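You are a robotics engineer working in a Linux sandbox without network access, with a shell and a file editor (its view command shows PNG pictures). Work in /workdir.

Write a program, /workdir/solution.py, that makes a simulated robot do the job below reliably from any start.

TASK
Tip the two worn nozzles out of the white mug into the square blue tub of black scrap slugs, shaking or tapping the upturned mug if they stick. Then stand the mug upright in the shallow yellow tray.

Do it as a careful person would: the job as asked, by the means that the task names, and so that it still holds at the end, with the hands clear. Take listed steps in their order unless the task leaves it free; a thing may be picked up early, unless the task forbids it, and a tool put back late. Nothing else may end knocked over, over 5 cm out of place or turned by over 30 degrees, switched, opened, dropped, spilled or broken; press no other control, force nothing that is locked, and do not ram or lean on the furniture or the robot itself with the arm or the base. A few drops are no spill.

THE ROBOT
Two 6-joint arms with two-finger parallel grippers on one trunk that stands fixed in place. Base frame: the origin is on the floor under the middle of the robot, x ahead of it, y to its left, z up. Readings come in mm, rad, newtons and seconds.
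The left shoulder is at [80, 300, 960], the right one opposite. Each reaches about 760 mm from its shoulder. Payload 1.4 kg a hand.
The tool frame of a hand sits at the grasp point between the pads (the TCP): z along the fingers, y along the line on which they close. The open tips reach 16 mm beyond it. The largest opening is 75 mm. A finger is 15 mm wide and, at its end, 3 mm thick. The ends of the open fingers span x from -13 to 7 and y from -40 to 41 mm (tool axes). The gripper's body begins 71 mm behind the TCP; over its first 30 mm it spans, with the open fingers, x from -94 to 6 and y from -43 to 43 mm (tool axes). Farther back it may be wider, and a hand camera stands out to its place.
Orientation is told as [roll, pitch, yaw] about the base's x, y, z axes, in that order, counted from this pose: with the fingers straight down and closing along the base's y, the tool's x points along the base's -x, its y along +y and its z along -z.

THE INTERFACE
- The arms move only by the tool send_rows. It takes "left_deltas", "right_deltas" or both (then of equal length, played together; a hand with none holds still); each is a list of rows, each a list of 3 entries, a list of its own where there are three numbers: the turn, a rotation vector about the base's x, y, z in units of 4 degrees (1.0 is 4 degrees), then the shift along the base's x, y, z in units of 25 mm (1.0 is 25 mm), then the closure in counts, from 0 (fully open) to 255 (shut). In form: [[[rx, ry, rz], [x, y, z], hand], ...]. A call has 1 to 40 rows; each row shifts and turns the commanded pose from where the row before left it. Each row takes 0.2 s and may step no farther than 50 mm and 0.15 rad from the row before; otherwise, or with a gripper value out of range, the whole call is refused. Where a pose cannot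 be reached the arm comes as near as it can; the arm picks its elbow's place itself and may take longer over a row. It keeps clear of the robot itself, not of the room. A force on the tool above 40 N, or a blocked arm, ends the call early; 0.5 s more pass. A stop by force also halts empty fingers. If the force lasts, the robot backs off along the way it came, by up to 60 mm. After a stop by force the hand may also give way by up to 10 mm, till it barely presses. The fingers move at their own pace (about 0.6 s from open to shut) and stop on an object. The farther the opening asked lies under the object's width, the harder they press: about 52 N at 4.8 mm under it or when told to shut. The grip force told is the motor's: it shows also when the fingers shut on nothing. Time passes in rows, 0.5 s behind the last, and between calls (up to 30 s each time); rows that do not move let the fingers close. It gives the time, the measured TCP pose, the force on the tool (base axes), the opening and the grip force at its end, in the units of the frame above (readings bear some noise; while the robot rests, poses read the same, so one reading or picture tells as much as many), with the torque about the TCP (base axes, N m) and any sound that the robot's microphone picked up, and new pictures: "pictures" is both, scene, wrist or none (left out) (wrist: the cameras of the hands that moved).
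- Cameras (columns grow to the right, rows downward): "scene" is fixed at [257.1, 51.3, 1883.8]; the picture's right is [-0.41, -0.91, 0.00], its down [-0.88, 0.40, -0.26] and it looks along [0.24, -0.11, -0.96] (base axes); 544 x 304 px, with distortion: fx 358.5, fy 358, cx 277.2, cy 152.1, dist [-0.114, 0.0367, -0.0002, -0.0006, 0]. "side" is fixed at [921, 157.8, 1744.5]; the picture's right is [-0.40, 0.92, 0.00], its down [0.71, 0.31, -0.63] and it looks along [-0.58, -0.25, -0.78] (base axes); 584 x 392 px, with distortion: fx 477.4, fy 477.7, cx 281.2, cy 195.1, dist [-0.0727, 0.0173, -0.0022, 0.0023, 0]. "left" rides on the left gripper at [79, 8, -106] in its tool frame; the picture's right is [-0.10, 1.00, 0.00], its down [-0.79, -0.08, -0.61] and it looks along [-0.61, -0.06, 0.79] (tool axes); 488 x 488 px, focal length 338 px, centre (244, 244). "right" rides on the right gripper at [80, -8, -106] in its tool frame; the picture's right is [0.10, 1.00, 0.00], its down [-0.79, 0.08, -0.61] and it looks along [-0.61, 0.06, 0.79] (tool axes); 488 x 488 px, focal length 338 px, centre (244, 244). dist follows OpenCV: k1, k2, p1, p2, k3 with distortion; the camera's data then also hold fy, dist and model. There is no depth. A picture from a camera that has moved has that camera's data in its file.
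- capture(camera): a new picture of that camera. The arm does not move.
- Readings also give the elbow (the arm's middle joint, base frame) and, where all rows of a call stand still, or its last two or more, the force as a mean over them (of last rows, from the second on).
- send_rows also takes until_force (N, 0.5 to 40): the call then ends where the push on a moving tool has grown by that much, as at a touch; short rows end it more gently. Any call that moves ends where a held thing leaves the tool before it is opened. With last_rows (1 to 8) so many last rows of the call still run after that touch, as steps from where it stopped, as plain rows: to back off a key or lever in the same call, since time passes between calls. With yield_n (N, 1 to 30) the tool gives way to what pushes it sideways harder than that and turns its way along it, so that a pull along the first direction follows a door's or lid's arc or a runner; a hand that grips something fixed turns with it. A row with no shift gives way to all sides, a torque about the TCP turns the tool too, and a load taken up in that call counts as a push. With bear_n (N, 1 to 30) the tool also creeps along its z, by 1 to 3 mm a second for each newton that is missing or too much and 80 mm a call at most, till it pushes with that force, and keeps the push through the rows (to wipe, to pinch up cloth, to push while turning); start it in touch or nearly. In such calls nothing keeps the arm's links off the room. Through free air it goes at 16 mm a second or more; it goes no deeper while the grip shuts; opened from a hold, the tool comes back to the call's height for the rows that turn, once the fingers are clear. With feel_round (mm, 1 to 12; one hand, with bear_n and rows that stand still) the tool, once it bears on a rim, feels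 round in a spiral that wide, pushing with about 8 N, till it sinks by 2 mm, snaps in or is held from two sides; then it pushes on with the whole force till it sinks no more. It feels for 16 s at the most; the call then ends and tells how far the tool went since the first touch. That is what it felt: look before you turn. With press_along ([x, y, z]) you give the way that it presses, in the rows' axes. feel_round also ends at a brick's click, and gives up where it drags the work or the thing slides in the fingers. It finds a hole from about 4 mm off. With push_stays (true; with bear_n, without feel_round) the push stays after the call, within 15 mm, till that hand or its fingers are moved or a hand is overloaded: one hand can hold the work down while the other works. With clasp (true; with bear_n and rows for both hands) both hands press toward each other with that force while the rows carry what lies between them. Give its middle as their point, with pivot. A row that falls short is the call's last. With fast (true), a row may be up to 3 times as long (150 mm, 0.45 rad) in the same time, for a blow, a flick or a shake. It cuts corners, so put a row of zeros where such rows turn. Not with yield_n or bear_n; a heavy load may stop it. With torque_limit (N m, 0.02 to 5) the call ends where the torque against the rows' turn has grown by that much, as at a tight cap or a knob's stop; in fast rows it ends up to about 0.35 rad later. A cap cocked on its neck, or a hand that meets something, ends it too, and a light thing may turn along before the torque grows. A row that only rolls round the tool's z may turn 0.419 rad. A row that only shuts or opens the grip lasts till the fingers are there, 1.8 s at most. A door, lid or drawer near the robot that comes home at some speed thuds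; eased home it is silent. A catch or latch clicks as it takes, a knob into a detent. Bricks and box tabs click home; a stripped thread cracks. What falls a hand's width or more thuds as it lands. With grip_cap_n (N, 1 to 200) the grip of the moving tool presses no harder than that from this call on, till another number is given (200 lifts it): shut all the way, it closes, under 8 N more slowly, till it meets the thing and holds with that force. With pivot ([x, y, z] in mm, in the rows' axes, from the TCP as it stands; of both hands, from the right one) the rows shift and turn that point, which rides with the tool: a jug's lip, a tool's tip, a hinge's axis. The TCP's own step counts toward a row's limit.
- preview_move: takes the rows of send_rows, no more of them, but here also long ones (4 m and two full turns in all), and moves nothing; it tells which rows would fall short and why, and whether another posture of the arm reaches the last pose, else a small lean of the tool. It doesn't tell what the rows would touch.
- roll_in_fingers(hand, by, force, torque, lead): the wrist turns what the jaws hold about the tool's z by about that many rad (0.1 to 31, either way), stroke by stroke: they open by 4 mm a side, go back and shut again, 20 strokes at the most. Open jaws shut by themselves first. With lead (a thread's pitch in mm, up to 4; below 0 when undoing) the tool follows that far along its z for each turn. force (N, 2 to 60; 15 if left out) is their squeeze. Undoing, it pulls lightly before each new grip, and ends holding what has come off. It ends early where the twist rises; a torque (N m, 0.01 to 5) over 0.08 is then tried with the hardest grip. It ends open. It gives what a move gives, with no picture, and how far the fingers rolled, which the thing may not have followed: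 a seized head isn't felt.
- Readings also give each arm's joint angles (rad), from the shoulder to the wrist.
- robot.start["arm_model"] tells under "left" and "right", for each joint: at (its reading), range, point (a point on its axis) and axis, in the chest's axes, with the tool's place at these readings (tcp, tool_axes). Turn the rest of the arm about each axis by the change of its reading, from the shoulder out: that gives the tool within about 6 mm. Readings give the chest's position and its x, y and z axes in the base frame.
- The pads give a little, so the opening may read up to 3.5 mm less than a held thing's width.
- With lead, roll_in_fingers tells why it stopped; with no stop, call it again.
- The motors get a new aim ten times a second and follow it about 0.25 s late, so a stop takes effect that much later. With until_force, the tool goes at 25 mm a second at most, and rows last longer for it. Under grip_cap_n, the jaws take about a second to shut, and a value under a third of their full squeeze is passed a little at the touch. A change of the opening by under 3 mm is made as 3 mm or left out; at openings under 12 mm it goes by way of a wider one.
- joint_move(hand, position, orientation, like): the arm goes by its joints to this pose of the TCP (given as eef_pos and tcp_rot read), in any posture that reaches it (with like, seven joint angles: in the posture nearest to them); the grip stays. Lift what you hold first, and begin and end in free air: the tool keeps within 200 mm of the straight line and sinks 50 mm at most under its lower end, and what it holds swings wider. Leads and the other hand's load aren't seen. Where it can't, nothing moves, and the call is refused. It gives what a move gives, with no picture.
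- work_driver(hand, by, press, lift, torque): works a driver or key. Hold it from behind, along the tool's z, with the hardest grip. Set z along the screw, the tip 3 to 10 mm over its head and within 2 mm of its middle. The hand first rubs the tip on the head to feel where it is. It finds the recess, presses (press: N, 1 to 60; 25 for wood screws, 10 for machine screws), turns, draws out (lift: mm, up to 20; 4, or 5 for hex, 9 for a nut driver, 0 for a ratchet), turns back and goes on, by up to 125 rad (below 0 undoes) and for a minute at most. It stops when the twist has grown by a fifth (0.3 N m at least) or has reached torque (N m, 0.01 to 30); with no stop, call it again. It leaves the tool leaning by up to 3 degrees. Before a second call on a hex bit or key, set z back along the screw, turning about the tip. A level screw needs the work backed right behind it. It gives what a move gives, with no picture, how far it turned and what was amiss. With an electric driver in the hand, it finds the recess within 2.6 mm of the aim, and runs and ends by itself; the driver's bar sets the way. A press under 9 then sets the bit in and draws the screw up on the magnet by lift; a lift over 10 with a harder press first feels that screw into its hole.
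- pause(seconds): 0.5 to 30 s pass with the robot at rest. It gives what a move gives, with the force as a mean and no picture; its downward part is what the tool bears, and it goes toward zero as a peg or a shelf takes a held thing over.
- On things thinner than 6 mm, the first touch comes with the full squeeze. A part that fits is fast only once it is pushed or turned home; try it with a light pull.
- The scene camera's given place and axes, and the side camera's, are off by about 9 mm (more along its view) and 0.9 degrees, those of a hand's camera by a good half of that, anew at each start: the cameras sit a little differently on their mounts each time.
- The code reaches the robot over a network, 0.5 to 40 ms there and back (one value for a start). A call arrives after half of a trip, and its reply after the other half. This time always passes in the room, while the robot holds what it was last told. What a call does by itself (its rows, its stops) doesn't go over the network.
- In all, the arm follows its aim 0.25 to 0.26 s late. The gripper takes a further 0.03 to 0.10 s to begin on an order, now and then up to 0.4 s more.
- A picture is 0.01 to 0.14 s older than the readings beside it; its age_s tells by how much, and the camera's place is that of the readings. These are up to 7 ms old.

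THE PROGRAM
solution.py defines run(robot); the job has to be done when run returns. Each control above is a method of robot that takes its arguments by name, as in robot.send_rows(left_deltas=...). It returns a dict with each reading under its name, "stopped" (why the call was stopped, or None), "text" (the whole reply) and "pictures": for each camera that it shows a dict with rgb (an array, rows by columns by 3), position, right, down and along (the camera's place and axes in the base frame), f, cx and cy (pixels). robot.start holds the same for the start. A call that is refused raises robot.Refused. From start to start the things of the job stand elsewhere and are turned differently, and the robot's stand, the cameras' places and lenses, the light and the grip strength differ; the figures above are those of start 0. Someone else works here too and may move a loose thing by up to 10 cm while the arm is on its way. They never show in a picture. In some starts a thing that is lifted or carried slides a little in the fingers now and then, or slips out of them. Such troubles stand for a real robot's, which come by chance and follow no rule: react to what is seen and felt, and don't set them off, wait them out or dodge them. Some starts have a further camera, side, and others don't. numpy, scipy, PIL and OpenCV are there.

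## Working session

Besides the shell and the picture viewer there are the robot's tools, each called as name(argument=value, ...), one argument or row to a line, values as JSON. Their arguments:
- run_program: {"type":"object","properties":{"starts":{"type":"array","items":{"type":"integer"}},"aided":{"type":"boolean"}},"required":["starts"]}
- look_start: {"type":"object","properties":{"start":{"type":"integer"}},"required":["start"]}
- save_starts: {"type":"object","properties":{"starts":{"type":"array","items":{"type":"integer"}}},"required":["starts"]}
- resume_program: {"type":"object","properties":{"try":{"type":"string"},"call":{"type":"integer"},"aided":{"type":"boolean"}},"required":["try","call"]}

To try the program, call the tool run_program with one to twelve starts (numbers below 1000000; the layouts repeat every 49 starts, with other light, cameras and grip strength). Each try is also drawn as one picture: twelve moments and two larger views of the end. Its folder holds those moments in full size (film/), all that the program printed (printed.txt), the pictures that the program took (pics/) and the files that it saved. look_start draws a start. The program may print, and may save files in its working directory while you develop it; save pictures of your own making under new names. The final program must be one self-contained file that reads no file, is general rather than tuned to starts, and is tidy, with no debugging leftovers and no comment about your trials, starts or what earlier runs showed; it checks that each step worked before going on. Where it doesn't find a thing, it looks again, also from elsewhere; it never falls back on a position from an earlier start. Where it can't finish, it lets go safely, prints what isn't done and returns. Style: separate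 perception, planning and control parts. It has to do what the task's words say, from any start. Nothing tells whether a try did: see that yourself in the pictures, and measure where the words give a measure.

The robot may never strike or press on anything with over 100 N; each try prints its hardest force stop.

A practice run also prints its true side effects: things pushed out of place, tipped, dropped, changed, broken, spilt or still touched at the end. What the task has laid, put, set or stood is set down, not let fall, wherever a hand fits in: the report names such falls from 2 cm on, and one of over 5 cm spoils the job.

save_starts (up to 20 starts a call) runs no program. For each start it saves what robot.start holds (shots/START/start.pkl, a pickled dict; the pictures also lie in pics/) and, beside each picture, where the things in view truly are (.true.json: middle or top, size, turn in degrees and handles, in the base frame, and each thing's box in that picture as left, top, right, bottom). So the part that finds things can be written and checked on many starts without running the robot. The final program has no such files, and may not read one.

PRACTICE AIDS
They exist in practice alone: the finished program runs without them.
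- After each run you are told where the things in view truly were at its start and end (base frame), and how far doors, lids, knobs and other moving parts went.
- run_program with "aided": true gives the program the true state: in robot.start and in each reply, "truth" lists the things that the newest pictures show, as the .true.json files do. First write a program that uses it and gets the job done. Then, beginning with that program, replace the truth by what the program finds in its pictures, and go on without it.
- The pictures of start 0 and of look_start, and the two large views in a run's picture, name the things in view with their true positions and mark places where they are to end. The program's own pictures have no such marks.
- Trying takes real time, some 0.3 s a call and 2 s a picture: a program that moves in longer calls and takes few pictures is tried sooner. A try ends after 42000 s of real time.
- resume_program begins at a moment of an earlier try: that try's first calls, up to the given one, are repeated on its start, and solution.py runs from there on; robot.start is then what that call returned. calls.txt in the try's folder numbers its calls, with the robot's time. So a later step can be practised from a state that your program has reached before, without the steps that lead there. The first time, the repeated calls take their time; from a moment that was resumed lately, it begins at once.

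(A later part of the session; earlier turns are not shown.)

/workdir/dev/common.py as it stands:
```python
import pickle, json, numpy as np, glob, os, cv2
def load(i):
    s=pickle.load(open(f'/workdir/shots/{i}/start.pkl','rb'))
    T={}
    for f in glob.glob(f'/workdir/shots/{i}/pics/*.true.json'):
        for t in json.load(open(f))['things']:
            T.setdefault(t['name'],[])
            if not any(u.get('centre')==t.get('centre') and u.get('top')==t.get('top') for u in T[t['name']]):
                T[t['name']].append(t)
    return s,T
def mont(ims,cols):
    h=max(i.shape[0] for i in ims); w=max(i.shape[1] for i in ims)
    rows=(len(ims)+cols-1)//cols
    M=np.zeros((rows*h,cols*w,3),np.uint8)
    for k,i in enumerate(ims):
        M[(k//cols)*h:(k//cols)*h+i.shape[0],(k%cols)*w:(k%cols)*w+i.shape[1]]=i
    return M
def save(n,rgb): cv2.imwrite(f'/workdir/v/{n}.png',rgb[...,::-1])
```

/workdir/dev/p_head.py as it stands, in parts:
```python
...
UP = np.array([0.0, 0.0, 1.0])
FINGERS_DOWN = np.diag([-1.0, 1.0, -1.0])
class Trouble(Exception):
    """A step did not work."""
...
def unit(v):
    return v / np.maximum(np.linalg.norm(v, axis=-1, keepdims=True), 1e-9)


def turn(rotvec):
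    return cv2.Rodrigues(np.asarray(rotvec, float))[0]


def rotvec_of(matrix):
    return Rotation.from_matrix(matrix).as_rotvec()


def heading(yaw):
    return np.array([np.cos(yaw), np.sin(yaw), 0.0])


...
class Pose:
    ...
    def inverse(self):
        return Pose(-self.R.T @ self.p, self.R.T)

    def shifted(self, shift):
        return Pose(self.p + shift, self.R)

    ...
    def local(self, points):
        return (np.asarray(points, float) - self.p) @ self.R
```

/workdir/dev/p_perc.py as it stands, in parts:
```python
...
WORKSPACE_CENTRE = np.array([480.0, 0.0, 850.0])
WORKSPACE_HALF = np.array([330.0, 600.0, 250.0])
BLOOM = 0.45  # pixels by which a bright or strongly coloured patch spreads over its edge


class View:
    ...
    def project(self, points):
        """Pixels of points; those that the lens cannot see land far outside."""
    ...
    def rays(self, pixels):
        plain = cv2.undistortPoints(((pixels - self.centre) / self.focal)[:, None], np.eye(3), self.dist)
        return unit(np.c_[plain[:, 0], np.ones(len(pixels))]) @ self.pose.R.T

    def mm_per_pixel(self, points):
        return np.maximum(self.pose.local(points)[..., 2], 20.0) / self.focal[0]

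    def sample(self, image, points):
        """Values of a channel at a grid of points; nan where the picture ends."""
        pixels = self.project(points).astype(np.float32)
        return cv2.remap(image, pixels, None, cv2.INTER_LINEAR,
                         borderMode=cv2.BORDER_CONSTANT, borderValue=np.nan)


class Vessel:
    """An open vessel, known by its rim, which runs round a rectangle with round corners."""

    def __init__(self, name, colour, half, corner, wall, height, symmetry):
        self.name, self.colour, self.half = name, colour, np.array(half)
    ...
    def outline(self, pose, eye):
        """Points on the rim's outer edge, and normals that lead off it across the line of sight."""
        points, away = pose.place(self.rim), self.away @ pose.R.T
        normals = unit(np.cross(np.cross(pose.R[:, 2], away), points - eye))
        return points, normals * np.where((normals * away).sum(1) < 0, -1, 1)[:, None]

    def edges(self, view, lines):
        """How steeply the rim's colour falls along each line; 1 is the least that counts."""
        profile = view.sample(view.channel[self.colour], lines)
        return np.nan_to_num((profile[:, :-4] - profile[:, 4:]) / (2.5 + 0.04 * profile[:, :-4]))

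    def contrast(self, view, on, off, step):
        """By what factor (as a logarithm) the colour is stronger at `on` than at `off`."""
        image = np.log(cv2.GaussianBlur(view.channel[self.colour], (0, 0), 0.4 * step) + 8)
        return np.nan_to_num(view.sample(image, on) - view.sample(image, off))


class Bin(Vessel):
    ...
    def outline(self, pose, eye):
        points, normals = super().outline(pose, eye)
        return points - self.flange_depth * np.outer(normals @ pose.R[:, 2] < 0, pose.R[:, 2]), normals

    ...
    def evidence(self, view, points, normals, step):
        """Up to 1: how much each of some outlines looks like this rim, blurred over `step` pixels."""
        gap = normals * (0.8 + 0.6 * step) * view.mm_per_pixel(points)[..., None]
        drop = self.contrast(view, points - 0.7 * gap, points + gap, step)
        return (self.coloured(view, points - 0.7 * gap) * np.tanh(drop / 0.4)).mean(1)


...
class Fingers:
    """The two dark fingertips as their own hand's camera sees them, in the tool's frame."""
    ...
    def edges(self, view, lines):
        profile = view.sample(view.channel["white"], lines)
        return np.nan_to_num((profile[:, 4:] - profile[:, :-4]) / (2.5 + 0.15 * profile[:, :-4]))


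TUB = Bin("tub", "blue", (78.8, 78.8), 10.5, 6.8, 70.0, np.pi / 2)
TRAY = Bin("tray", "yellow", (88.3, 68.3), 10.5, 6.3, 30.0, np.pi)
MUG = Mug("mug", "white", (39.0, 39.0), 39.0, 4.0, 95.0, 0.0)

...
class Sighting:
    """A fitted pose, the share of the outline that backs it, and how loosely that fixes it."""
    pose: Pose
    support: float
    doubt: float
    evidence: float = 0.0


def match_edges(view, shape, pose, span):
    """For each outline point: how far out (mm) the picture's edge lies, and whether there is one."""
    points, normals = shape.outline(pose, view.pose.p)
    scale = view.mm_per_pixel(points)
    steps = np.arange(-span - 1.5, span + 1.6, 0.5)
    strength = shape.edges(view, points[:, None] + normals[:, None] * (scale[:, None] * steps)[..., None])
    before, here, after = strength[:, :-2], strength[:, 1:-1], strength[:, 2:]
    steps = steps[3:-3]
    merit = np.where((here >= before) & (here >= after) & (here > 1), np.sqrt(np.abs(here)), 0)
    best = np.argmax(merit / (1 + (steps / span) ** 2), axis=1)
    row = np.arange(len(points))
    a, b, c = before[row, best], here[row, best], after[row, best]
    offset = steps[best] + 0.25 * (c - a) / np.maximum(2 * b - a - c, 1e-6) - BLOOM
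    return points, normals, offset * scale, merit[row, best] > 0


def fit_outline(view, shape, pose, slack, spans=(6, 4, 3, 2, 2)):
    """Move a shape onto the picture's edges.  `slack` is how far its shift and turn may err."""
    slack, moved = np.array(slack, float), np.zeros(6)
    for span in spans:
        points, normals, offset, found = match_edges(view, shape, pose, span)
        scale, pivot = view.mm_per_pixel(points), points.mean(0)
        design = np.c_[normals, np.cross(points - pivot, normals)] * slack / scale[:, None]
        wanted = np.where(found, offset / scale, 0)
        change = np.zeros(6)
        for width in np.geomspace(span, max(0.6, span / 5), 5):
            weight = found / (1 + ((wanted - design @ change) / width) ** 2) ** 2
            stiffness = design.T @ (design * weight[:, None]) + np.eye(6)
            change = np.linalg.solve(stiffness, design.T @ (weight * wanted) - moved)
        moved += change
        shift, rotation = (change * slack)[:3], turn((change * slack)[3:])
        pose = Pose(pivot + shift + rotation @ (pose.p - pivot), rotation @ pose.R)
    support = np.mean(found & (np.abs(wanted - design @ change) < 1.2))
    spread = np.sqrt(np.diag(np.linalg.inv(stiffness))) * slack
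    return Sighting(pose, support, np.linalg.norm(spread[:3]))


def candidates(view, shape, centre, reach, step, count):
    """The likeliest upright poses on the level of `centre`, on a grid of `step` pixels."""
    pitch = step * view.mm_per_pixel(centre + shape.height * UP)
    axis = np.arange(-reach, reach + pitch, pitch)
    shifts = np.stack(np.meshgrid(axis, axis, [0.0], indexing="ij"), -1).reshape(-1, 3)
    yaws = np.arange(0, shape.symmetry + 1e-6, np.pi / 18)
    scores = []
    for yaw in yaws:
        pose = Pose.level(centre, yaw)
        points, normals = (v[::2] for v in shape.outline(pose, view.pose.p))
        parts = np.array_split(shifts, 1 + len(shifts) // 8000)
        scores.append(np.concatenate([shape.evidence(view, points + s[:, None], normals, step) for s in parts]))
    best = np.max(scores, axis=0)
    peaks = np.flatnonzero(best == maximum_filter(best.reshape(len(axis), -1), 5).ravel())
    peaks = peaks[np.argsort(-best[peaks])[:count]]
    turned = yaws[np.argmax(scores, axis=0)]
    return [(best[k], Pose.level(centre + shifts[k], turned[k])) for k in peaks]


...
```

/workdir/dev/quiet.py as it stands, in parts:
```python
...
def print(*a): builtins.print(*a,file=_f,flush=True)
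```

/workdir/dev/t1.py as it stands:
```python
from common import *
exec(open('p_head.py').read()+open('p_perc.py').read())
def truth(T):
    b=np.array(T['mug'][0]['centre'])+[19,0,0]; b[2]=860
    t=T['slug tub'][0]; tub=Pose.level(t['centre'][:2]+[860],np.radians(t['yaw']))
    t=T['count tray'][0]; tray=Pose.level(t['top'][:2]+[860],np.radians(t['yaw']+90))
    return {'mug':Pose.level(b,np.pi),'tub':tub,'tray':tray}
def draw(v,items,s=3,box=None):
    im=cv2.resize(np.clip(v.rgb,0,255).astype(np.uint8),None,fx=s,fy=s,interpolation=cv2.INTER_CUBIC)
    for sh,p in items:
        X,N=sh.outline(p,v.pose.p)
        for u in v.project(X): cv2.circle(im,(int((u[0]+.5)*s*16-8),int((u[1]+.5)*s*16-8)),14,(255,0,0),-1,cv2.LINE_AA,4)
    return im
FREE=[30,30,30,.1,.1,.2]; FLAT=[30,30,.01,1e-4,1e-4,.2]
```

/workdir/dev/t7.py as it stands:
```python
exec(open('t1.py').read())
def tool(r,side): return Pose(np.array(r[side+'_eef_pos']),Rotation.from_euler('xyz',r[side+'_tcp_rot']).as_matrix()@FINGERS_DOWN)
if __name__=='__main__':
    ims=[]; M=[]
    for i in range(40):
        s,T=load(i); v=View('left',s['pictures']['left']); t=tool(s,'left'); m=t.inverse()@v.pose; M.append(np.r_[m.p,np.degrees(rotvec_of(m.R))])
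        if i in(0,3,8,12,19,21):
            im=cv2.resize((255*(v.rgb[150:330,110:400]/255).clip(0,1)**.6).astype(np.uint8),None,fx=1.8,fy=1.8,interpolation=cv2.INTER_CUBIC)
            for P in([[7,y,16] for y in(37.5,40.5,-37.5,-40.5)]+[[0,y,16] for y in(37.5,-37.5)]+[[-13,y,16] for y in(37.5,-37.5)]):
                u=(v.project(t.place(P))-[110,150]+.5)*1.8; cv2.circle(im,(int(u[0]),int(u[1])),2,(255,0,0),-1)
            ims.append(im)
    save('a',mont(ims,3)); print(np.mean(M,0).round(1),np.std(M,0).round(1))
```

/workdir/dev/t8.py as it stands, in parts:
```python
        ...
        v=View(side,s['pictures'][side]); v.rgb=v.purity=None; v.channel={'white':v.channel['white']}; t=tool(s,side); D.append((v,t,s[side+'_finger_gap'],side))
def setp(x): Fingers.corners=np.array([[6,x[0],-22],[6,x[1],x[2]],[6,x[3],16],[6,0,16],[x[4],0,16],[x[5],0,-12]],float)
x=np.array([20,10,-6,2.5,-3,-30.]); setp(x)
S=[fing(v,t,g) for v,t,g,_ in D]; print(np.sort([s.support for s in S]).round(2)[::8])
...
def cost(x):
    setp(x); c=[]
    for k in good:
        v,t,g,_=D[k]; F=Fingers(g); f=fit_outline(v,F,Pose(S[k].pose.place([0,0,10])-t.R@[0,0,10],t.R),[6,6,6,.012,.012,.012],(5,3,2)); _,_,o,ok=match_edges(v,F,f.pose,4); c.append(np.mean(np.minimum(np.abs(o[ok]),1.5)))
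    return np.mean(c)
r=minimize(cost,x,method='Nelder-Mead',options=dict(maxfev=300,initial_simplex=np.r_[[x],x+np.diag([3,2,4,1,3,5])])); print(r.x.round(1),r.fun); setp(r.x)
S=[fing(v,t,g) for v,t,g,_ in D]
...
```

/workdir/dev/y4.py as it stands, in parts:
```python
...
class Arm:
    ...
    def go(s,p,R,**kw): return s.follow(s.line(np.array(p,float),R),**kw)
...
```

View /workdir/v/a.png

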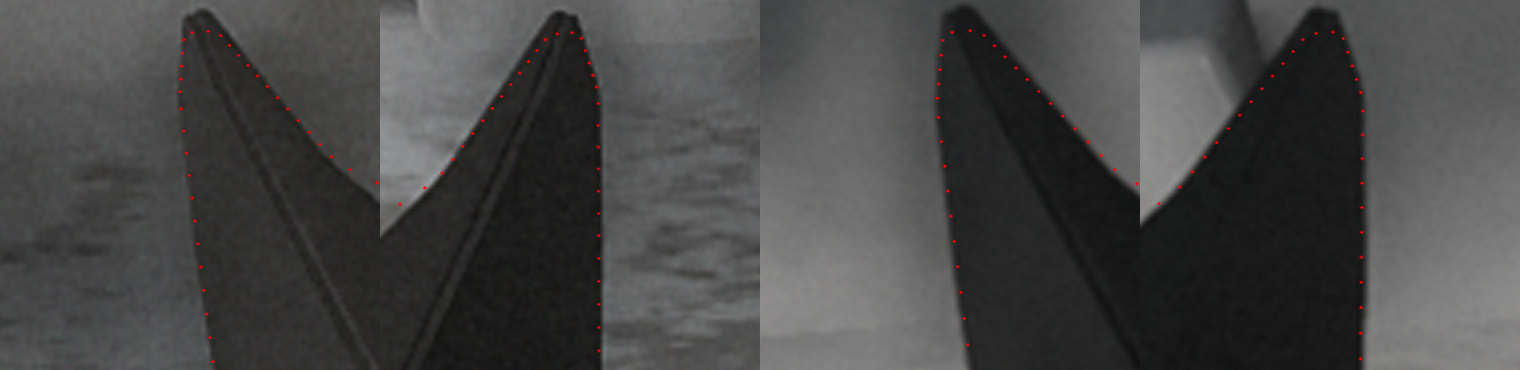

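```bash
cd /workdir/dev; python - <<'E'
s=open('t8.py').read()
s=s.replace("[[6,x[0],-22],[6,x[1],x[2]],[6,x[3],16],[6,0,16],[x[4],0,16],[x[5],0,-12]]","[[6.5,x[0],-20],[6.5,x[1],x[2]],[6.5,x[3],16],[6.5,0,16],[x[4],0,16],[x[5],0,-12]]")
s=s.replace("[20,10,-6,2.5,-3,-30.]","[16,10,-8,2.4,-5,-27.]").replace("np.minimum(np.abs(o[ok]),1.5)","np.where(ok,np.minimum(np.abs(o),1.5),1.5)").replace("[3,2,4,1,3,5]","[2,1,2,.5,2,3]")
open('t8.py','w').write(s)
E
python t8.py
```

```text
[0.31 0.58 0.59 0.6  0.62 0.63 0.63 0.64 0.65 0.67]
[ 11.1   6.8  -8.9   2.4  -4.9 -26.2] 0.10284188479042182
[0.23 0.9  0.95 0.96 0.97 0.99 1.   1.   1.   1.   1.   1.   1.   1.  ]
38 [ 0.4 -0.2  0.   0.   0.1 -0.1] [4.6 2.9 6.  0.3 0.3 0.2] [11.2  7.1 12.7  0.6  0.6  0.6]
[0.77 0.81 0.86 0.88 0.9  0.91 0.94 0.95 0.96 0.99 0.99 0.99 1.   1.  ]
40 [-0.5 -1.8 -2.6  0.2  0.1 -0. ] [4.5 3.  5.3 0.3 0.2 0.3] [10.3  8.7 14.7  0.7  0.7  0.7]
```

```bash
cd /workdir/dev; python - <<'E'
s=open('p_perc.py').read()
import re
s=re.sub(r'    corners = np.array\(.*\n','''    corners = np.array([[6.5, 11.1, -20], [6.5, 6.8, -9], [6.5, 2.4, 16], [6.5, 0, 16], [-5, 0, 16], [-26, 0, -12]])
''',s)
a=s.index('def candidates(')
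s=s[:a]+'''def candidates(view, shape, poses, plane, reach, step):
    """The likeliest of some poses, shifted within a plane over a grid of `step` pixels."""
    pitch = step * view.mm_per_pixel(poses[0].place(shape.height * UP))
    axis = np.arange(-reach, reach + pitch, pitch)
    shifts = np.stack(np.meshgrid(axis, axis), -1).reshape(-1, 2) @ plane
    scores = []
    for pose in poses:
        points, normals = (v[::2] for v in shape.outline(pose, view.pose.p))
        parts = np.array_split(shifts, 1 + len(shifts) // 8000)
        scores.append(np.concatenate([shape.evidence(view, points + s[:, None], normals, step) for s in parts]))
    best, which = np.max(scores, axis=0), np.argmax(scores, axis=0)
    peaks = np.flatnonzero(best == maximum_filter(best.reshape(len(axis), -1), 5).ravel())
    return [(best[k], poses[which[k]].shifted(shifts[k])) for k in peaks]


def best_fit(view, shape, found, step, slack):
    """Fit the few best candidates and keep the one that the picture backs most."""
    spans = [max(2, round(share * step)) for share in (2, 1.5, 1, 0.7, 0.5, 0)]
    fits = [fit_outline(view, shape, pose, slack, spans) for _, pose in sorted(found, key=lambda c: -c[0])[:5]]
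    return max(fits, key=lambda sighting: sighting.merit)


def grid_step(view, shape, centre):
    return max(1.0, shape.half[0] / 15 / view.mm_per_pixel(centre + shape.height * UP))


def search(view, shape, centre, reach, rise=0.0):
    """The best fit of an upright vessel within `reach` of `centre`, whose level may be off by `rise`."""
    step, sight = grid_step(view, shape, centre), centre - view.pose.p
    layers = int(np.ceil(10 * rise / max(-sight[2], 100)))
    found = []
    for layer in range(-layers, layers + 1):
        middle = centre + sight * layer / max(layers, 1) * rise / max(-sight[2], 100)
        poses = [Pose.level(middle, yaw) for yaw in np.arange(0, shape.symmetry + 1e-6, np.pi / 18)]
        found += candidates(view, shape, poses, np.eye(3)[:2], reach, step)
    lean = 0.015 if view.fixed else 0.08
    return best_fit(view, shape, found, step, [30, 30, max(rise, 0.3), lean, lean, 0.2])


def track(view, shape, pose, reach):
    """The best fit of a vessel that is within `reach` of a known pose."""
    step = grid_step(view, shape, pose.p)
    found = candidates(view, shape, [pose], view.pose.R.T[:2], reach, step)
    return best_fit(view, shape, found, step, [reach, reach, reach, 0.05, 0.05, 0.1])


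def search_by_colour(view, shape):
    """Fits of a bin at an unknown level: each patch of its colour is put as far off as its size tells."""
    patches = cv2.findContours((view.purity[shape.colour] > 0.35).astype(np.uint8),
                               cv2.RETR_EXTERNAL, cv2.CHAIN_APPROX_SIMPLE)[0]
    for patch in sorted(patches, key=cv2.contourArea)[-5:]:
        moments = cv2.moments(cv2.convexHull(patch))
        if moments["m00"] < 200:
            continue
        ray = view.rays(np.array([[moments["m10"], moments["m01"]]]) / moments["m00"])[0]
        trial = Pose.level(view.pose.p + 1000 * ray - shape.height / 2 * UP)
        corners = view.project(trial.place(np.r_[shape.rim, shape.rim * [0.9, 0.9, 0]]))
        area = cv2.contourArea(cv2.convexHull(corners.astype(np.float32)))
        centre = view.pose.p + 1000 * np.sqrt(area / moments["m00"]) * ray - shape.height / 2 * UP
        if ray[2] < -0.2 and np.all(np.abs(centre - WORKSPACE_CENTRE) < WORKSPACE_HALF):
            yield search(view, shape, centre, 40, rise=0.08 * (view.pose.p[2] - centre[2]))


def find_mount(view, tool, gap):
    """The hand camera's pose in the tool's frame, from where it sees the fingertips; None if it doesn't."""
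    fingers = Fingers(gap)
    poses = [tool.shifted(depth * view.pose.R[:, 2]) for depth in range(-24, 25, 4)]
    found = candidates(view, fingers, poses, view.pose.R.T[:2], 16, 3)
    fit = best_fit(view, fingers, found, 3, [6, 6, 6, 0.012, 0.012, 0.012])
    return fit.pose.inverse() @ view.pose if fit.support > 0.8 else None


def handle_scores(view, foot, yaws):
    """For each yaw, how much a bright handle stands out from a mug that stands at `foot`."""
    image = np.log(view.channel["white"] + 8)
    arc = MUG.handle[3:]
    turns = Rotation.from_rotvec(np.outer(yaws, UP)).as_matrix().transpose(0, 2, 1)
    points, along = foot.place(arc @ turns), np.gradient(arc, axis=0) @ turns @ foot.R.T
    aside = unit(np.cross(along, points - view.pose.p)) * (8 + 2 * view.mm_per_pixel(points))[..., None]
    middle = view.sample(image, points)
    stands_out = np.minimum(middle - view.sample(image, points + aside), middle - view.sample(image, points - aside))
    sight = foot.local(points[:, :, None] + unit(view.pose.p - points)[:, :, None] * np.arange(5, 130, 10)[:, None])
    hidden = ((np.hypot(sight[..., 0], sight[..., 1]) < MUG.half[0]) & (sight[..., 2] < MUG.height)).any(2)
    return np.where(hidden | np.isnan(stands_out), 0.2, np.tanh(np.maximum(stands_out, -0.03) / 0.12)).mean(1)


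class Bench:
    """Where the things stand, in the frame of the first camera that shows any of them."""

    def __init__(self):
        self.level = None
        self.poses = {}
        self.shifts = {}

    def complete(self):
        return len(self.poses) == 3

    def add(self, view):
        """Take in what a new view shows, after lining it up with what is known."""
        bins = {}
        for shape in (TUB, TRAY):
            fits = [fit for fit in search_by_colour(view, shape) if fit.support > 0.75]
            if fits:
                bins[shape] = max(fits, key=lambda fit: fit.merit)
        if bins:
            level = np.average([f.pose.p[2] for f in bins.values()], weights=[f.doubt ** -2 for f in bins.values()])
            feet = {shape: search(view, shape, on_level(view, fit.pose, shape, level), 20).pose
                    for shape, fit in bins.items()}
            self.level = level if self.level is None else self.level
            known = [self.poses[shape].p - foot.p for shape, foot in feet.items() if shape in self.poses]
            shift = np.mean(known, axis=0) if known else (self.level - level) * UP
            if view.fixed:
                self.shifts[view.name] = shift
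            view.pose = view.pose.shifted(shift)
            for shape, foot in feet.items():
                self.poses.setdefault(shape, Pose.level(foot.p + shift, foot.yaw))
        if self.level is not None:
            for shape in (TUB, TRAY, MUG):
                if shape not in self.poses:
                    self.look_for(shape, [view], np.r_[WORKSPACE_CENTRE[:2], self.level], 480, SURE)

    def lined_up(self, views):
        """Those views of fixed cameras whose error is known, with that error taken out."""
        views = [view for view in views if view.name in self.shifts]
        for view in views:
            view.pose = view.pose.shifted(self.shifts[view.name])
        return views

    def look_for(self, shape, views, centre, reach, least):
        """Note where the first view that shows a thing well enough has it; False if none does."""
        for view in views:
            fit = search(view, shape, centre, reach)
            if fit.merit > least and fit.doubt < 4:
                self.poses[shape] = Pose.level(np.r_[fit.pose.p[:2], centre[2]], fit.pose.yaw)
                return True
        return False


def on_level(view, pose, shape, level):
    """Where a vessel would stand on `level` for its rim to show at the same place in the view."""
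    sight = pose.place(shape.height * UP) - view.pose.p
    return pose.p + sight * (level - pose.p[2]) / sight[2]
'''
s=s.replace('''    """A fitted pose, the share of the outline that backs it, and how loosely that fixes it."""
    pose: Pose
    support: float
    doubt: float
    evidence: float = 0.0
''','''    """A fitted pose and how well the picture backs it."""
    pose: Pose
    support: float  # share of the outline that lies on edges
    merit: float    # the same, averaged with how much the outline looks like the shape
    doubt: float    # mm by which the edges leave the place open
''')
s=s.replace('''    return Sighting(pose, support, np.linalg.norm(spread[:3]))''','''    points, normals = shape.outline(pose, view.pose.p)
    evidence = shape.evidence(view, points[None], normals, 1.5)[0]
    return Sighting(pose, support, (support + evidence) / 2, np.linalg.norm(spread[:3]))''')
s=s.replace("def fit_outline(view, shape, pose, slack, spans=(6, 4, 3, 2, 2)):","def fit_outline(view, shape, pose, slack, spans):")
s=s.replace('''    def contrast(self, view, on, off, step):
        """By what factor (as a logarithm) the colour is stronger at `on` than at `off`."""
        image = np.log(cv2.GaussianBlur(view.channel[self.colour], (0, 0), 0.4 * step) + 8)
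        return np.nan_to_num(view.sample(image, on) - view.sample(image, off))
''','').replace('self.contrast(view, ','view.contrast(self.colour, ').replace("(2.5 + 0.04 * profile[:, :-4]))\n\n\n\n","(2.5 + 0.04 * profile[:, :-4]))\n\n\n")
s=s.replace('''borderValue=np.nan)
''','''borderValue=np.nan)

    def contrast(self, colour, on, off, step):
        """By what factor (as a logarithm) a colour, blurred over `step` pixels, is stronger at `on` than at `off`."""
        image = np.log(cv2.GaussianBlur(self.channel[colour], (0, 0), 0.4 * step) + 8)
        return np.nan_to_num(self.sample(image, on) - self.sample(image, off))
''')
s=s.replace('''(2.5 + 0.15 * profile[:, :-4]))
''','''(2.5 + 0.15 * profile[:, :-4]))

    def evidence(self, view, points, normals, step):
        gap = normals * (1 + step) * view.mm_per_pixel(points)[..., None]
        return np.tanh(view.contrast("white", points + gap, points - gap, step) / 0.3).mean(1)
''').replace('''    corners = np.array([[6.5''','''    height = 0.0
    corners = np.array([[6.5''')
s=s.replace("over its edge\n","over its edge\nSURE, LIKELY = 0.62, 0.4  # merit of a fit that proves a thing anywhere, and one that is expected near by\n")
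open('p_perc.py','w').write(s)
E
cat > p_plan.py <<'E'


# ---------------------------------------------------------------- planning

MUG_WEIGHT = 3.4      # N, roughly; the arm's readings correct the rest
TRAY_FLOOR = 4.0      # thickness of the tray's bottom
HOVER = 48.0          # height over a pinch at which the fingertips are clear of the rim
MARGIN = 30.0         # room kept under the hand and the mug, for what the readings don't show
PITCHES = np.radians([40, 33, 26, 20])

# Balls (centre, radius) that cover the hand, in the tool's frame, and the mug, in its own.
HAND_BALLS = np.array([[x, y, z, 7] for x in (0, -90) for y in (-37, 37) for z in (-60, -88)]
                      + [[0, y, 10, 8] for y in (-38, 0, 38)]
                      + [[-46, 0, -115, 30], [-46, 0, -175, 30], [82, 0, -118, 24]], float)
MUG_BALLS = np.r_[np.c_[MUG.rim[::4], np.zeros(14)], np.c_[MUG.rim[::4, :2], np.zeros((14, 2))],
                  np.c_[MUG.handle[1::2], np.full(5, 8.0)]]


class Chain:
    """The kinematics of one arm; joint vectors leave out its fixed third joint."""
    MOVING = [0, 1, 3, 4, 5, 6]

    def __init__(self, start, side):
        model = start["arm_model"][side]
        chest = Pose(np.array(start["chest position"], float), np.array(start["chest axes"], float).T)
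        self.outward = 1 if side == "left" else -1
        self.zero = np.array(model["at"])[self.MOVING]
        self.points = chest.place(np.array(model["point"])[self.MOVING])
        self.axes = unit(np.array(model["axis"])[self.MOVING] @ chest.R.T)
        self.rest = chest @ Pose(np.array(model["tcp"], float),
                                 Rotation.from_matrix(np.array(model["tool_axes"]).T).as_matrix())
        self.low, self.high = np.array(model["range"])[self.MOVING].T + [[0.09], [-0.09]]
        self.low[2], self.low[4], self.high[4] = np.radians([27, 18, 162])  # off the singular postures
        self.easy = np.radians([0, 20, 90, 30, 90, 0])

    def frames(self, q):
        """The tool's pose, and a point and the direction of each joint's axis."""
        link, points, axes = Pose(np.zeros(3), np.eye(3)), [], []
        for point, axis, angle in zip(self.points, self.axes, q - self.zero):
            points.append(link.p + link.R @ point)
            axes.append(link.R @ axis)
            spin = turn(axis * angle)
            link = link @ Pose(point - spin @ point, spin)
        return link @ self.rest, np.array(points), np.array(axes)

    def tool(self, q):
        return self.frames(q)[0]

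    def azimuth(self, point):
        way = point - self.points[0]
        return np.arctan2(way[1], way[0])

    def solve(self, residual, q):
        """The joints near q, within their range, that make the residual least."""
        start = np.clip(q, self.low + 1e-4, self.high - 1e-4)
        return least_squares(residual, start, bounds=(self.low, self.high), ftol=1e-4, xtol=1e-5, max_nfev=60).x

    def nearest(self, pose, q, lever=200.0):
        """The joints that bring the tool nearest to a pose, and how far off it stays."""
        def error(joints):
            tool = self.tool(joints)
            return np.r_[tool.p - pose.p, lever * rotvec_of(tool.R @ pose.R.T)]
        q = self.solve(error, q)
        return q, np.linalg.norm(error(q))

    def reaches(self, *poses):
        return all(self.nearest(pose, self.easy)[1] < 1 for pose in poses)

    def line(self, q, goal, lever=200.0):
        """Joints along a straight move of the tool."""
        start, path = self.tool(q), []
        shift, spin = goal.p - start.p, rotvec_of(goal.R @ start.R.T)
        count = 1 + int(max(np.linalg.norm(shift) / 25, np.linalg.norm(spin) / 0.15))
        for share in np.arange(1, count + 1) / count:
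            q, error = self.nearest(Pose(start.p + share * shift, turn(share * spin) @ start.R), q, lever)
            if error > 12:
                raise Trouble("a straight move leaves the arm's reach")
            path.append(q)
        return path


@dataclass
class Ground:
    """The bench and what stands on it, as heights for the hand and the held mug to stay above."""
    level: float
    things: dict

    def gaps(self, chain, q, held=None):
        """The free height under each ball of the hand, the wrist and the mug."""
        tool, joints, _ = chain.frames(q)
        centres = np.r_[tool.place(HAND_BALLS[:, :3]), joints[3:4]]
        radii = np.r_[HAND_BALLS[:, 3], 40]
        if held is not None:
            centres, radii = np.r_[centres, (tool @ held).place(MUG_BALLS[:, :3])], np.r_[radii, MUG_BALLS[:, 3]]
        top = np.full(len(centres), self.level)
        for shape, pose in self.things.items():
            outside = np.linalg.norm(np.maximum(np.abs(pose.local(centres)[:, :2]) - shape.half, 0), axis=1)
            top = np.maximum(top, self.level + shape.height - 1.5 * np.maximum(outside - 0.6 * radii - 20, 0))
        return centres[:, 2] - radii - top


def route(chain, ground, start, goal, held=None):
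    """Joints from start to goal, raised wherever the direct way passes too low."""
    count = 2 + int(np.abs(goal - start).max() / 0.08)
    ends = [min(MARGIN, ground.gaps(chain, q, held).min()) for q in (start, goal)]
    path = []
    for k, q in enumerate(np.linspace(start, goal, count + 1)[1:-1], 1):
        lack = min(MARGIN, ends[0] + 8 * k, ends[1] + 8 * (count - k)) - ground.gaps(chain, q, held).min()
        if lack > 0:
            q = chain.nearest(chain.tool(q).shifted(lack * UP), q, lever=60)[0]
        if ground.gaps(chain, q, held).min() < min(ends) - 12:
            raise Trouble("there is no clear way for the hand")
        path.append(q)
    return path + [goal]


def pitched(pitch, yaw):
    """The tool pointing `pitch` below a heading, with its camera underneath."""
    return turn(yaw * UP) @ turn([0, pitch - np.pi / 2, 0]) @ FINGERS_DOWN


def park_joints(chain, level, tucked=False):
    """Up and out of the cameras' way: to the side, or drawn in over the shoulder."""
    place = [170, 20 * chain.outward, 330] if tucked else [240, 150 * chain.outward, 200]
    point = np.r_[chain.points[0][:2], level] + place
    return chain.nearest(Pose(point, pitched(0.6 if tucked else 1.1, chain.azimuth(point))), chain.easy)[0]


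def look_joints(chain, ground, mount, target, distance, steepness, swing=0.0, aside=0.33):
    """Joints that show `target` to the hand's camera, `aside` radians clear of the picture's middle."""
    back = -heading(chain.azimuth(target) + swing)
    eye = target + distance * (np.cos(steepness) * back + np.sin(steepness) * UP)
    aim = np.array([0, -np.sin(aside), np.cos(aside)])

    def residual(q):
        camera = chain.tool(q) @ mount
        return np.r_[camera.p - eye, 1500 * (unit(camera.local(target)) - aim), 20 * q[5],
                     10 * np.minimum(ground.gaps(chain, q) - 1.5 * MARGIN, 0)]
    return chain.solve(residual, chain.easy)


def pinch(chain, foot, yaw, pitch):
    """The tool astride the mug's wall, on the side that stays on top while it pours."""
    depth = 22.5 * np.tan(pitch) - 7 * np.cos(pitch)
    across = (MUG.half[0] - MUG.wall / 2 - 2) * heading(yaw + chain.outward * np.pi / 2)
    return Pose(foot + across + 8 * heading(yaw) + (MUG.height - depth) * UP, pitched(pitch, yaw))


def carry_height(ground, foot):
    """How far to lift a mug from `foot` for it to pass over the tub."""
    return ground.level + TUB.height + MARGIN - foot[2]


def plan_pinch(chain, ground, mug, pouring):
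    """Yaw and pitch of the deepest pinch, clear of the handle, from which the rest of the job can be done."""
    straight = chain.azimuth(mug.p + [0, chain.outward * MUG.half[0], 0])
    for pitch in PITCHES:
        for yaw in straight + np.radians([0, 15, -15, 30, -30, 50, -50]):
            tool = pinch(chain, mug.p, yaw, pitch)
            if (np.cos(yaw + chain.outward * np.pi / 2 - mug.yaw) > np.cos(np.radians(58))
                    or not chain.reaches(tool.shifted(15 * heading(yaw)), tool.shifted(carry_height(ground, mug.p) * UP))):
                continue
            try:
                plan_stand(chain, ground, tool.inverse() @ mug, spare=15)
                if pouring:
                    plan_pour(chain, ground, tool.inverse() @ mug)
            except Trouble:
                break
            return yaw, pitch
    raise Trouble("no hold on the mug lets the arm reach both tub and tray")


def lip_of(mug):
    """The lowest point of a tilted mug's rim, and the level direction in which it pours."""
    axis = mug.R[:, 2]
    return mug.place(MUG.height * UP) + MUG.half[0] * unit(axis * axis[2] - UP), unit(axis * [1, 1, 0])


def plan_pour(chain, ground, held):
    """Joints that tip the mug from half tilted to upturned, with its lip low over the tub."""
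    tub = ground.things[TUB].p
    rim = ground.level + TUB.height

    def miss(mug):
        lip, way = lip_of(mug)
        return (lip + 25 * way - tub)[:2]

    def residual(q, tilt, before):
        mug = chain.tool(q) @ held
        return np.r_[500 * (mug.tilt - tilt), miss(mug), 0.2 * (lip_of(mug)[0][2] - rim), 25 * (q - before),
                     4 * np.minimum(ground.gaps(chain, q, held) - MARGIN, 0)]

    q = np.r_[-chain.azimuth(tub), np.radians([55, 50, 0, 90, -60 * chain.outward])]
    path, reached = [], 0.0
    for tilt in np.radians(np.arange(55, 136, 5)):
        before = q
        q = chain.solve(lambda joints: residual(joints, tilt, before), before)
        mug = chain.tool(q) @ held
        if (np.linalg.norm(miss(mug)) > 25 or lip_of(mug)[0][2] > rim + 110 or mug.tilt < reached + 0.01
                or ground.gaps(chain, q, held).min() < MARGIN - 6):
            break
        path.append(q)
        reached = mug.tilt
    if reached < np.radians(116):
        raise Trouble("the arm cannot upturn the mug over the tub")
    return path


def room_in_tray(tray, mug):
    """How far the mug's body and the low part of its handle are from the tray's walls."""
    inside = TRAY.half - TRAY.wall
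    body = inside - np.abs(tray.local(mug.p)[:2]) - MUG.half[0]
    handle = inside - np.abs(tray.local(mug.place(MUG.handle[1]))[:2]) - 9
    return min(body.min(), handle.min())


def plan_stand(chain, ground, held, spare=0.0):
    """The mug's pose in the tray that leaves it most room and that the arm reaches, with `spare` mm to go."""
    tray = ground.things[TRAY]
    facing = held.inverse().R[:, 2]
    straight = chain.azimuth(tray.p) - np.arctan2(facing[1], facing[0])
    options = []
    for swing in np.radians([0, 12, -12, 24, -24]):
        for x in range(-36, 37, 6):
            for y in range(-15, 16, 3):
                mug = Pose.level(tray.place([x, y, TRAY_FLOOR]), straight + swing)
                room = room_in_tray(tray, mug)
                if room > 7:
                    options.append((min(room, 21) - 0.05 * np.hypot(x, y) - 5 * abs(swing), mug))
    limit = np.inf
    for _, mug in sorted(options, key=lambda option: -option[0]):
        distance = np.linalg.norm((mug.p - chain.points[0])[:2])
        if distance > limit:
            continue
        tool = (mug @ held.inverse()).shifted(spare * heading(chain.azimuth(mug.p)))
        q, error = chain.nearest(tool.shifted((TRAY.height + MARGIN) * UP), chain.easy)
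        if error > 1:
            limit = distance - 1
        elif ground.gaps(chain, chain.nearest(tool, q)[0]).min() > 12:
            return mug
    raise Trouble("the arm cannot stand the mug in the tray")
E
cat > t10.py <<'E'
exec(open('t1.py').read()+open('p_plan.py').read())
import time,sys
np.set_printoptions(linewidth=200,suppress=True)
for i in eval(sys.argv[1]):
    s,T=load(i); G=truth(T); ch=Chain(s,'left'); g=Ground(860.,{TUB:G['tub'],TRAY:G['tray']}); t0=time.time()
    D=[int(np.hypot(*(G[k].p-ch.points[0])[:2])) for k in('mug','tray','tub')]
    try:
        yaw,pitch=plan_pinch(ch,g,G['mug'],True); held=pinch(ch,G['mug'].p,yaw,pitch).inverse()@G['mug']
        P=plan_pour(ch,g,held); M=[ch.tool(q)@held for q in P]; m=plan_stand(ch,g,held)
        tl=np.degrees([x.tilt for x in M]); lz=[lip_of(x)[0][2] for x in M]
        print(i,D,f'p{np.degrees(pitch):.0f} room{room_in_tray(G["tray"],m):.0f} tilt{tl[-1]:.0f} lip',np.interp([95,110,120,140],tl,lz).round(),np.degrees(P[-1]).round(),f'jump{np.degrees(np.abs(np.diff(P,axis=0)).max()):.0f} {time.time()-t0:.1f}s')
    except Trouble as e: print(i,D,e)
E
python t10.py "range(0,40)"
```

```text
0 [479, 537, 671] p40 room23 tilt135 lip [ 960.  970.  991. 1020.] [  37.   60.   76.  -73.   50. -113.] jump14 0.9s
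1 [470, 514, 579] p40 room23 tilt124 lip [ 960.  978.  994. 1003.] [  62.   67.   27.   49.  162. -113.] jump26 0.9s
2 [492, 570, 703] p40 room21 tilt135 lip [ 959.  970.  991. 1025.] [  44.   71.   59.  -74.   73. -113.] jump16 0.8s
3 [463, 493, 639] p40 room23 tilt135 lip [ 959.  970.  991. 1019.] [  45.   55.   89.  -83.   59. -113.] jump11 0.9s
4 [413, 419, 532] p40 room21 tilt124 lip [ 960.  979.  995. 1002.] [  60.   50.   60.   30.  162. -113.] jump22 0.9s
5 [517, 553, 621] p40 room23 tilt135 lip [ 959.  970.  991. 1019.] [  36.   51.   94.  -83.   50. -113.] jump18 0.9s
6 [512, 563, 642] p33 room23 tilt119 lip [960. 969. 985. 985.] [  63.   71.   27.   17.  153. -113.] jump21 1.4s
7 [479, 533, 613] p40 room23 tilt135 lip [ 960.  970.  991. 1019.] [  38.   50.   96.  -83.   45. -113.] jump20 0.9s
8 [513, 487, 597] p40 room21 tilt123 lip [ 960.  973.  994. 1000.] [  59.   68.   27.   37.  162. -113.] jump25 1.1s
9 [421, 469, 555] p40 room23 tilt123 lip [ 960.  976.  994. 1002.] [  62.   56.   48.   34.  162. -113.] jump28 0.9s
10 [412, 420, 507] p40 room21 tilt124 lip [ 960.  978.  995. 1003.] [  51.   45.   69.   32.  162. -113.] jump9 1.0s
11 [469, 493, 629] p40 room23 tilt135 lip [ 959.  970.  991. 1020.] [  32.   52.   92.  -82.   50. -113.] jump17 0.9s
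12 [462, 489, 590] p40 room23 tilt124 lip [ 960.  976.  994. 1002.] [  62.   67.   27.   47.  162. -113.] jump24 0.9s
13 [461, 507, 550] p40 room23 tilt124 lip [ 960.  974.  994. 1002.] [  55.   55.   51.   33.  162. -113.] jump28 0.9s
14 [513, 532, 609] p40 room23 tilt119 lip [960. 975. 992. 992.] [  58.   70.   27.   21.  162. -113.] jump18 1.0s
15 [463, 456, 634] p40 room23 tilt135 lip [ 960.  970.  990. 1019.] [  41.   53.   89.  -80.   46. -113.] jump10 0.8s
16 [393, 458, 631] p40 room23 tilt135 lip [ 959.  970.  990. 1019.] [  42.   52.   91.  -81.   48. -113.] jump10 0.9s
17 [489, 548, 674] p40 room23 tilt135 lip [ 960.  970.  991. 1022.] [  39.   60.   75.  -73.   53. -113.] jump25 1.0s
18 [400, 483, 577] p40 room22 tilt124 lip [ 960.  976.  994. 1003.] [  62.   67.   27.   50.  162. -113.] jump27 0.9s
19 [463, 527, 615] p40 room23 tilt119 lip [960. 973. 991. 991.] [  60.   71.   27.   21.  162. -113.] jump21 0.9s
20 [462, 492, 584] p40 room23 tilt124 lip [ 960.  976.  994. 1003.] [  55.   67.   27.   48.  162. -113.] jump26 0.9s
21 [467, 526, 622] p40 room23 tilt135 lip [ 959.  970.  991. 1020.] [  32.   51.   94.  -83.   49. -113.] jump19 0.9s
22 [383, 450, 616] p40 room23 tilt119 lip [959. 975. 991. 991.] [  66.   70.   27.   21.  162. -113.] jump18 0.9s
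23 [423, 464, 690] p40 room23 tilt135 lip [ 960.  970.  991. 1020.] [  40.   64.   68.  -69.   50. -113.] jump32 1.0s
24 [370, 453, 682] p20 room23 tilt119 lip [959. 959. 976. 976.] [  63.   71.   27.   12.  137. -113.] jump16 2.4s
25 [508, 577, 689] p40 room23 tilt135 lip [ 959.  970.  991. 1038.] [  47.   63.   70.  -75.   70. -113.] jump35 1.2s
26 [434, 493, 660] p40 room23 tilt135 lip [ 960.  970.  991. 1020.] [  38.   58.   80.  -76.   50. -113.] jump29 0.8s
27 [411, 441, 543] p40 room23 tilt130 lip [ 960.  970.  991. 1029.] [  34.   34.  117.  -83.   40. -113.] jump22 1.0s
28 [526, 543, 674] p26 room23 tilt118 lip [960. 964. 979. 979.] [  58.   71.   27.   14.  143. -113.] jump19 1.7s
29 [502, 569, 678] p40 room23 tilt135 lip [ 960.  970.  991. 1035.] [  46.   61.   74.  -78.   70. -113.] jump34 1.3s
30 [512, 582, 695] p40 room23 tilt135 lip [ 959.  970.  991. 1040.] [  48.   65.   66.  -73.   70. -113.] jump34 1.2s
31 [461, 479, 561] p40 room23 tilt123 lip [ 959.  977.  994. 1002.] [  56.   59.   44.   35.  162. -113.] jump27 0.9s
32 [466, 505, 624] p40 room23 tilt135 lip [ 960.  970.  990. 1019.] [  33.   52.   91.  -80.   40. -113.] jump9 0.9s
33 [531, 609, 727] p40 room23 tilt135 lip [ 960.  970.  991. 1029.] [  47.   74.   47.  -60.   60. -113.] jump21 1.2s
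34 [436, 509, 704] p40 room23 tilt135 lip [ 959.  970.  991. 1021.] [  46.   68.   60.  -65.   50. -113.] jump24 1.0s
35 [464, 499, 610] p40 room23 tilt119 lip [960. 974. 992. 992.] [  54.   70.   27.   21.  162. -113.] jump19 0.9s
36 [511, 479, 652] p40 room21 tilt135 lip [ 960.  970.  991. 1019.] [  33.   56.   83.  -77.   49. -113.] jump12 0.9s
37 [461, 484, 617] p40 room23 tilt119 lip [960. 974. 991. 991.] [  55.   70.   27.   21.  162. -113.] jump20 0.8s
38 [540, 596, 731] p40 room23 tilt135 lip [ 960.  970.  991. 1023.] [  37.   76.   43.  -57.   53. -113.] jump18 1.1s
39 [525, 567, 694] p40 room23 tilt135 lip [ 959.  970.  991. 1020.] [  51.   70.   62.  -76.   74. -113.] jump15 0.9s
```

```bash
cd /workdir/dev; python - <<'E'
s=open('p_plan.py').read()
a=s.index('def plan_pour'); b=s.index('def room_in_tray')
s=s[:a]+'''def plan_pour(chain, ground, held):
    """Joints that tip the mug from half tilted to upturned, with its lip low over the tub."""
    tub = ground.things[TUB].p
    rim = ground.level + TUB.height

    def miss(mug):
        lip, way = lip_of(mug)
        return (lip + 25 * way - tub)[:2]

    def tipped(tilt, near, stiffness):
        """The joints for one tilt, or None if they leave the lip off the tub or anything too low."""
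        def residual(q):
            mug = chain.tool(q) @ held
            return np.r_[800 * (mug.tilt - tilt), miss(mug), 0.2 * (lip_of(mug)[0][2] - rim), stiffness * (q - near),
                         4 * np.minimum(ground.gaps(chain, q, held) - MARGIN, 0)]
        q = chain.solve(residual, near)
        mug = chain.tool(q) @ held
        good = (np.linalg.norm(miss(mug)) < 15 and abs(mug.tilt - tilt) < 0.05 and lip_of(mug)[0][2] < rim + 110
                and ground.gaps(chain, q, held).min() > MARGIN - 5)
        return q if good else None

    for last in range(135, 114, -5):
        for wrist in ([-75, -35], [30, 60]):
            seed = np.radians([0, 55, 70, wrist[0], 90 + wrist[1] * chain.outward, -112 * chain.outward])
            seed[0] = -chain.azimuth(tub) + np.radians(wrist[1] / 3) * chain.outward
            path = [tipped(np.radians(last), seed, 10)]
            for tilt in range(last - 5, 54, -5):
                if path[0] is not None:
                    path.insert(0, tipped(np.radians(tilt), path[0], 70))
            if path[0] is not None:
                return path
    raise Trouble("the arm cannot upturn the mug over the tub")


'''+s[b:]
open('p_plan.py','w').write(s)
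s=open('t10.py').read().replace("np.degrees(P[-1]).round()","np.degrees(P[0]).round(),np.degrees(P[-1]).round()"); open('t10.py','w').write(s)
E
python t10.py "range(0,40)" | awk 'NR%3==1 || !/p40 room2. tilt135/' | tr -d '.'
```

```text
0 [479, 537, 671] p40 room23 tilt135 lip [ 960  970  991 1019] [ 37  56  50 -14  75 -44] [  37   60   75  -73   48 -113] jump7 06s
3 [463, 493, 639] p40 room23 tilt135 lip [ 959  970  991 1019] [ 42  48  65 -21  71 -45] [  41   54   87  -79   46 -113] jump6 05s
4 [413, 419, 532] p40 room21 tilt130 lip [ 960  970  990 1022] [ 31  32  91 -28  42 -50] [  29   37  111  -83   18 -113] jump6 06s
6 [512, 563, 642] p40 room23 tilt135 lip [ 960  970  991 1019] [ 43  47  65 -19  77 -45] [  42   54   86  -79   46 -113] jump5 06s
9 [421, 469, 555] p40 room23 tilt130 lip [ 960  970  990 1010] [ 35  34  86 -26  45 -47] [  34   41  108  -83   24 -113] jump5 08s
10 [412, 420, 507] p40 room21 tilt130 lip [ 960  970  990 1039] [ 21  29  96 -30  36 -50] [  18   30  117  -83   18 -113] jump6 07s
12 [462, 489, 590] p40 room23 tilt135 lip [ 959  970  990 1019] [ 37  42  74 -23  50 -48] [  34   50   92  -83   20 -113] jump6 06s
13 [461, 507, 550] p40 room23 tilt130 lip [ 959  970  990 1010] [ 28  35  85 -26  40 -48] [  25   42  106  -83   18 -113] jump5 08s
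15 [463, 456, 634] p40 room23 tilt135 lip [ 959  970  991 1019] [ 41  48  65 -21  68 -45] [  41   53   89  -80   45 -113] jump7 05s
18 [400, 483, 577] p40 room22 tilt135 lip [ 960  970  990 1028] [ 35  40  76 -23  43 -46] [  33   47   94  -83   18 -113] jump5 05s
21 [467, 526, 622] p40 room23 tilt135 lip [ 960  970  991 1019] [ 31  44  71 -22  68 -46] [  30   51   93  -82   42 -113] jump6 05s
24 [370, 453, 682] p40 room23 tilt135 lip [ 962  970  991 1020] [ 45  58  44 -10  77 -45] [  44   62   70  -71   48 -113] jump7 07s
27 [411, 441, 543] p40 room23 tilt130 lip [ 959  970  990 1014] [ 33  33  89 -27  47 -50] [  30   40  107  -83   18 -113] jump5 08s
30 [512, 582, 695] p40 room23 tilt135 lip [ 959  970  991 1020] [ 43  62  38  -9  80 -43] [  42   66   64  -67   48 -113] jump7 06s
31 [461, 479, 561] p40 room23 tilt130 lip [ 959  970  990 1010] [ 30  34  86 -27  50 -47] [  28   41  109  -83   30 -113] jump5 08s
33 [531, 609, 727] p33 room23 tilt135 lip [ 964  972  992 1021] [ 47  69  27 -11  88 -43] [  45   73   48  -59   50 -113] jump7 22s
36 [511, 479, 652] p40 room21 tilt135 lip [ 959  970  991 1019] [ 33  52  59 -19  71 -44] [  33   57   82  -77   46 -112] jump7 05s
38 [540, 596, 731] p33 room23 tilt135 lip [ 959  972  992 1021] [ 39  70  27 -13  89 -41] [  37   75   45  -57   50 -113] jump7 20s
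39 [525, 567, 694] p40 room23 tilt135 lip [ 959  970  991 1020] [ 46  61  39  -9  80 -43] [  45   65   64  -68   48 -113] jump7 06s
```

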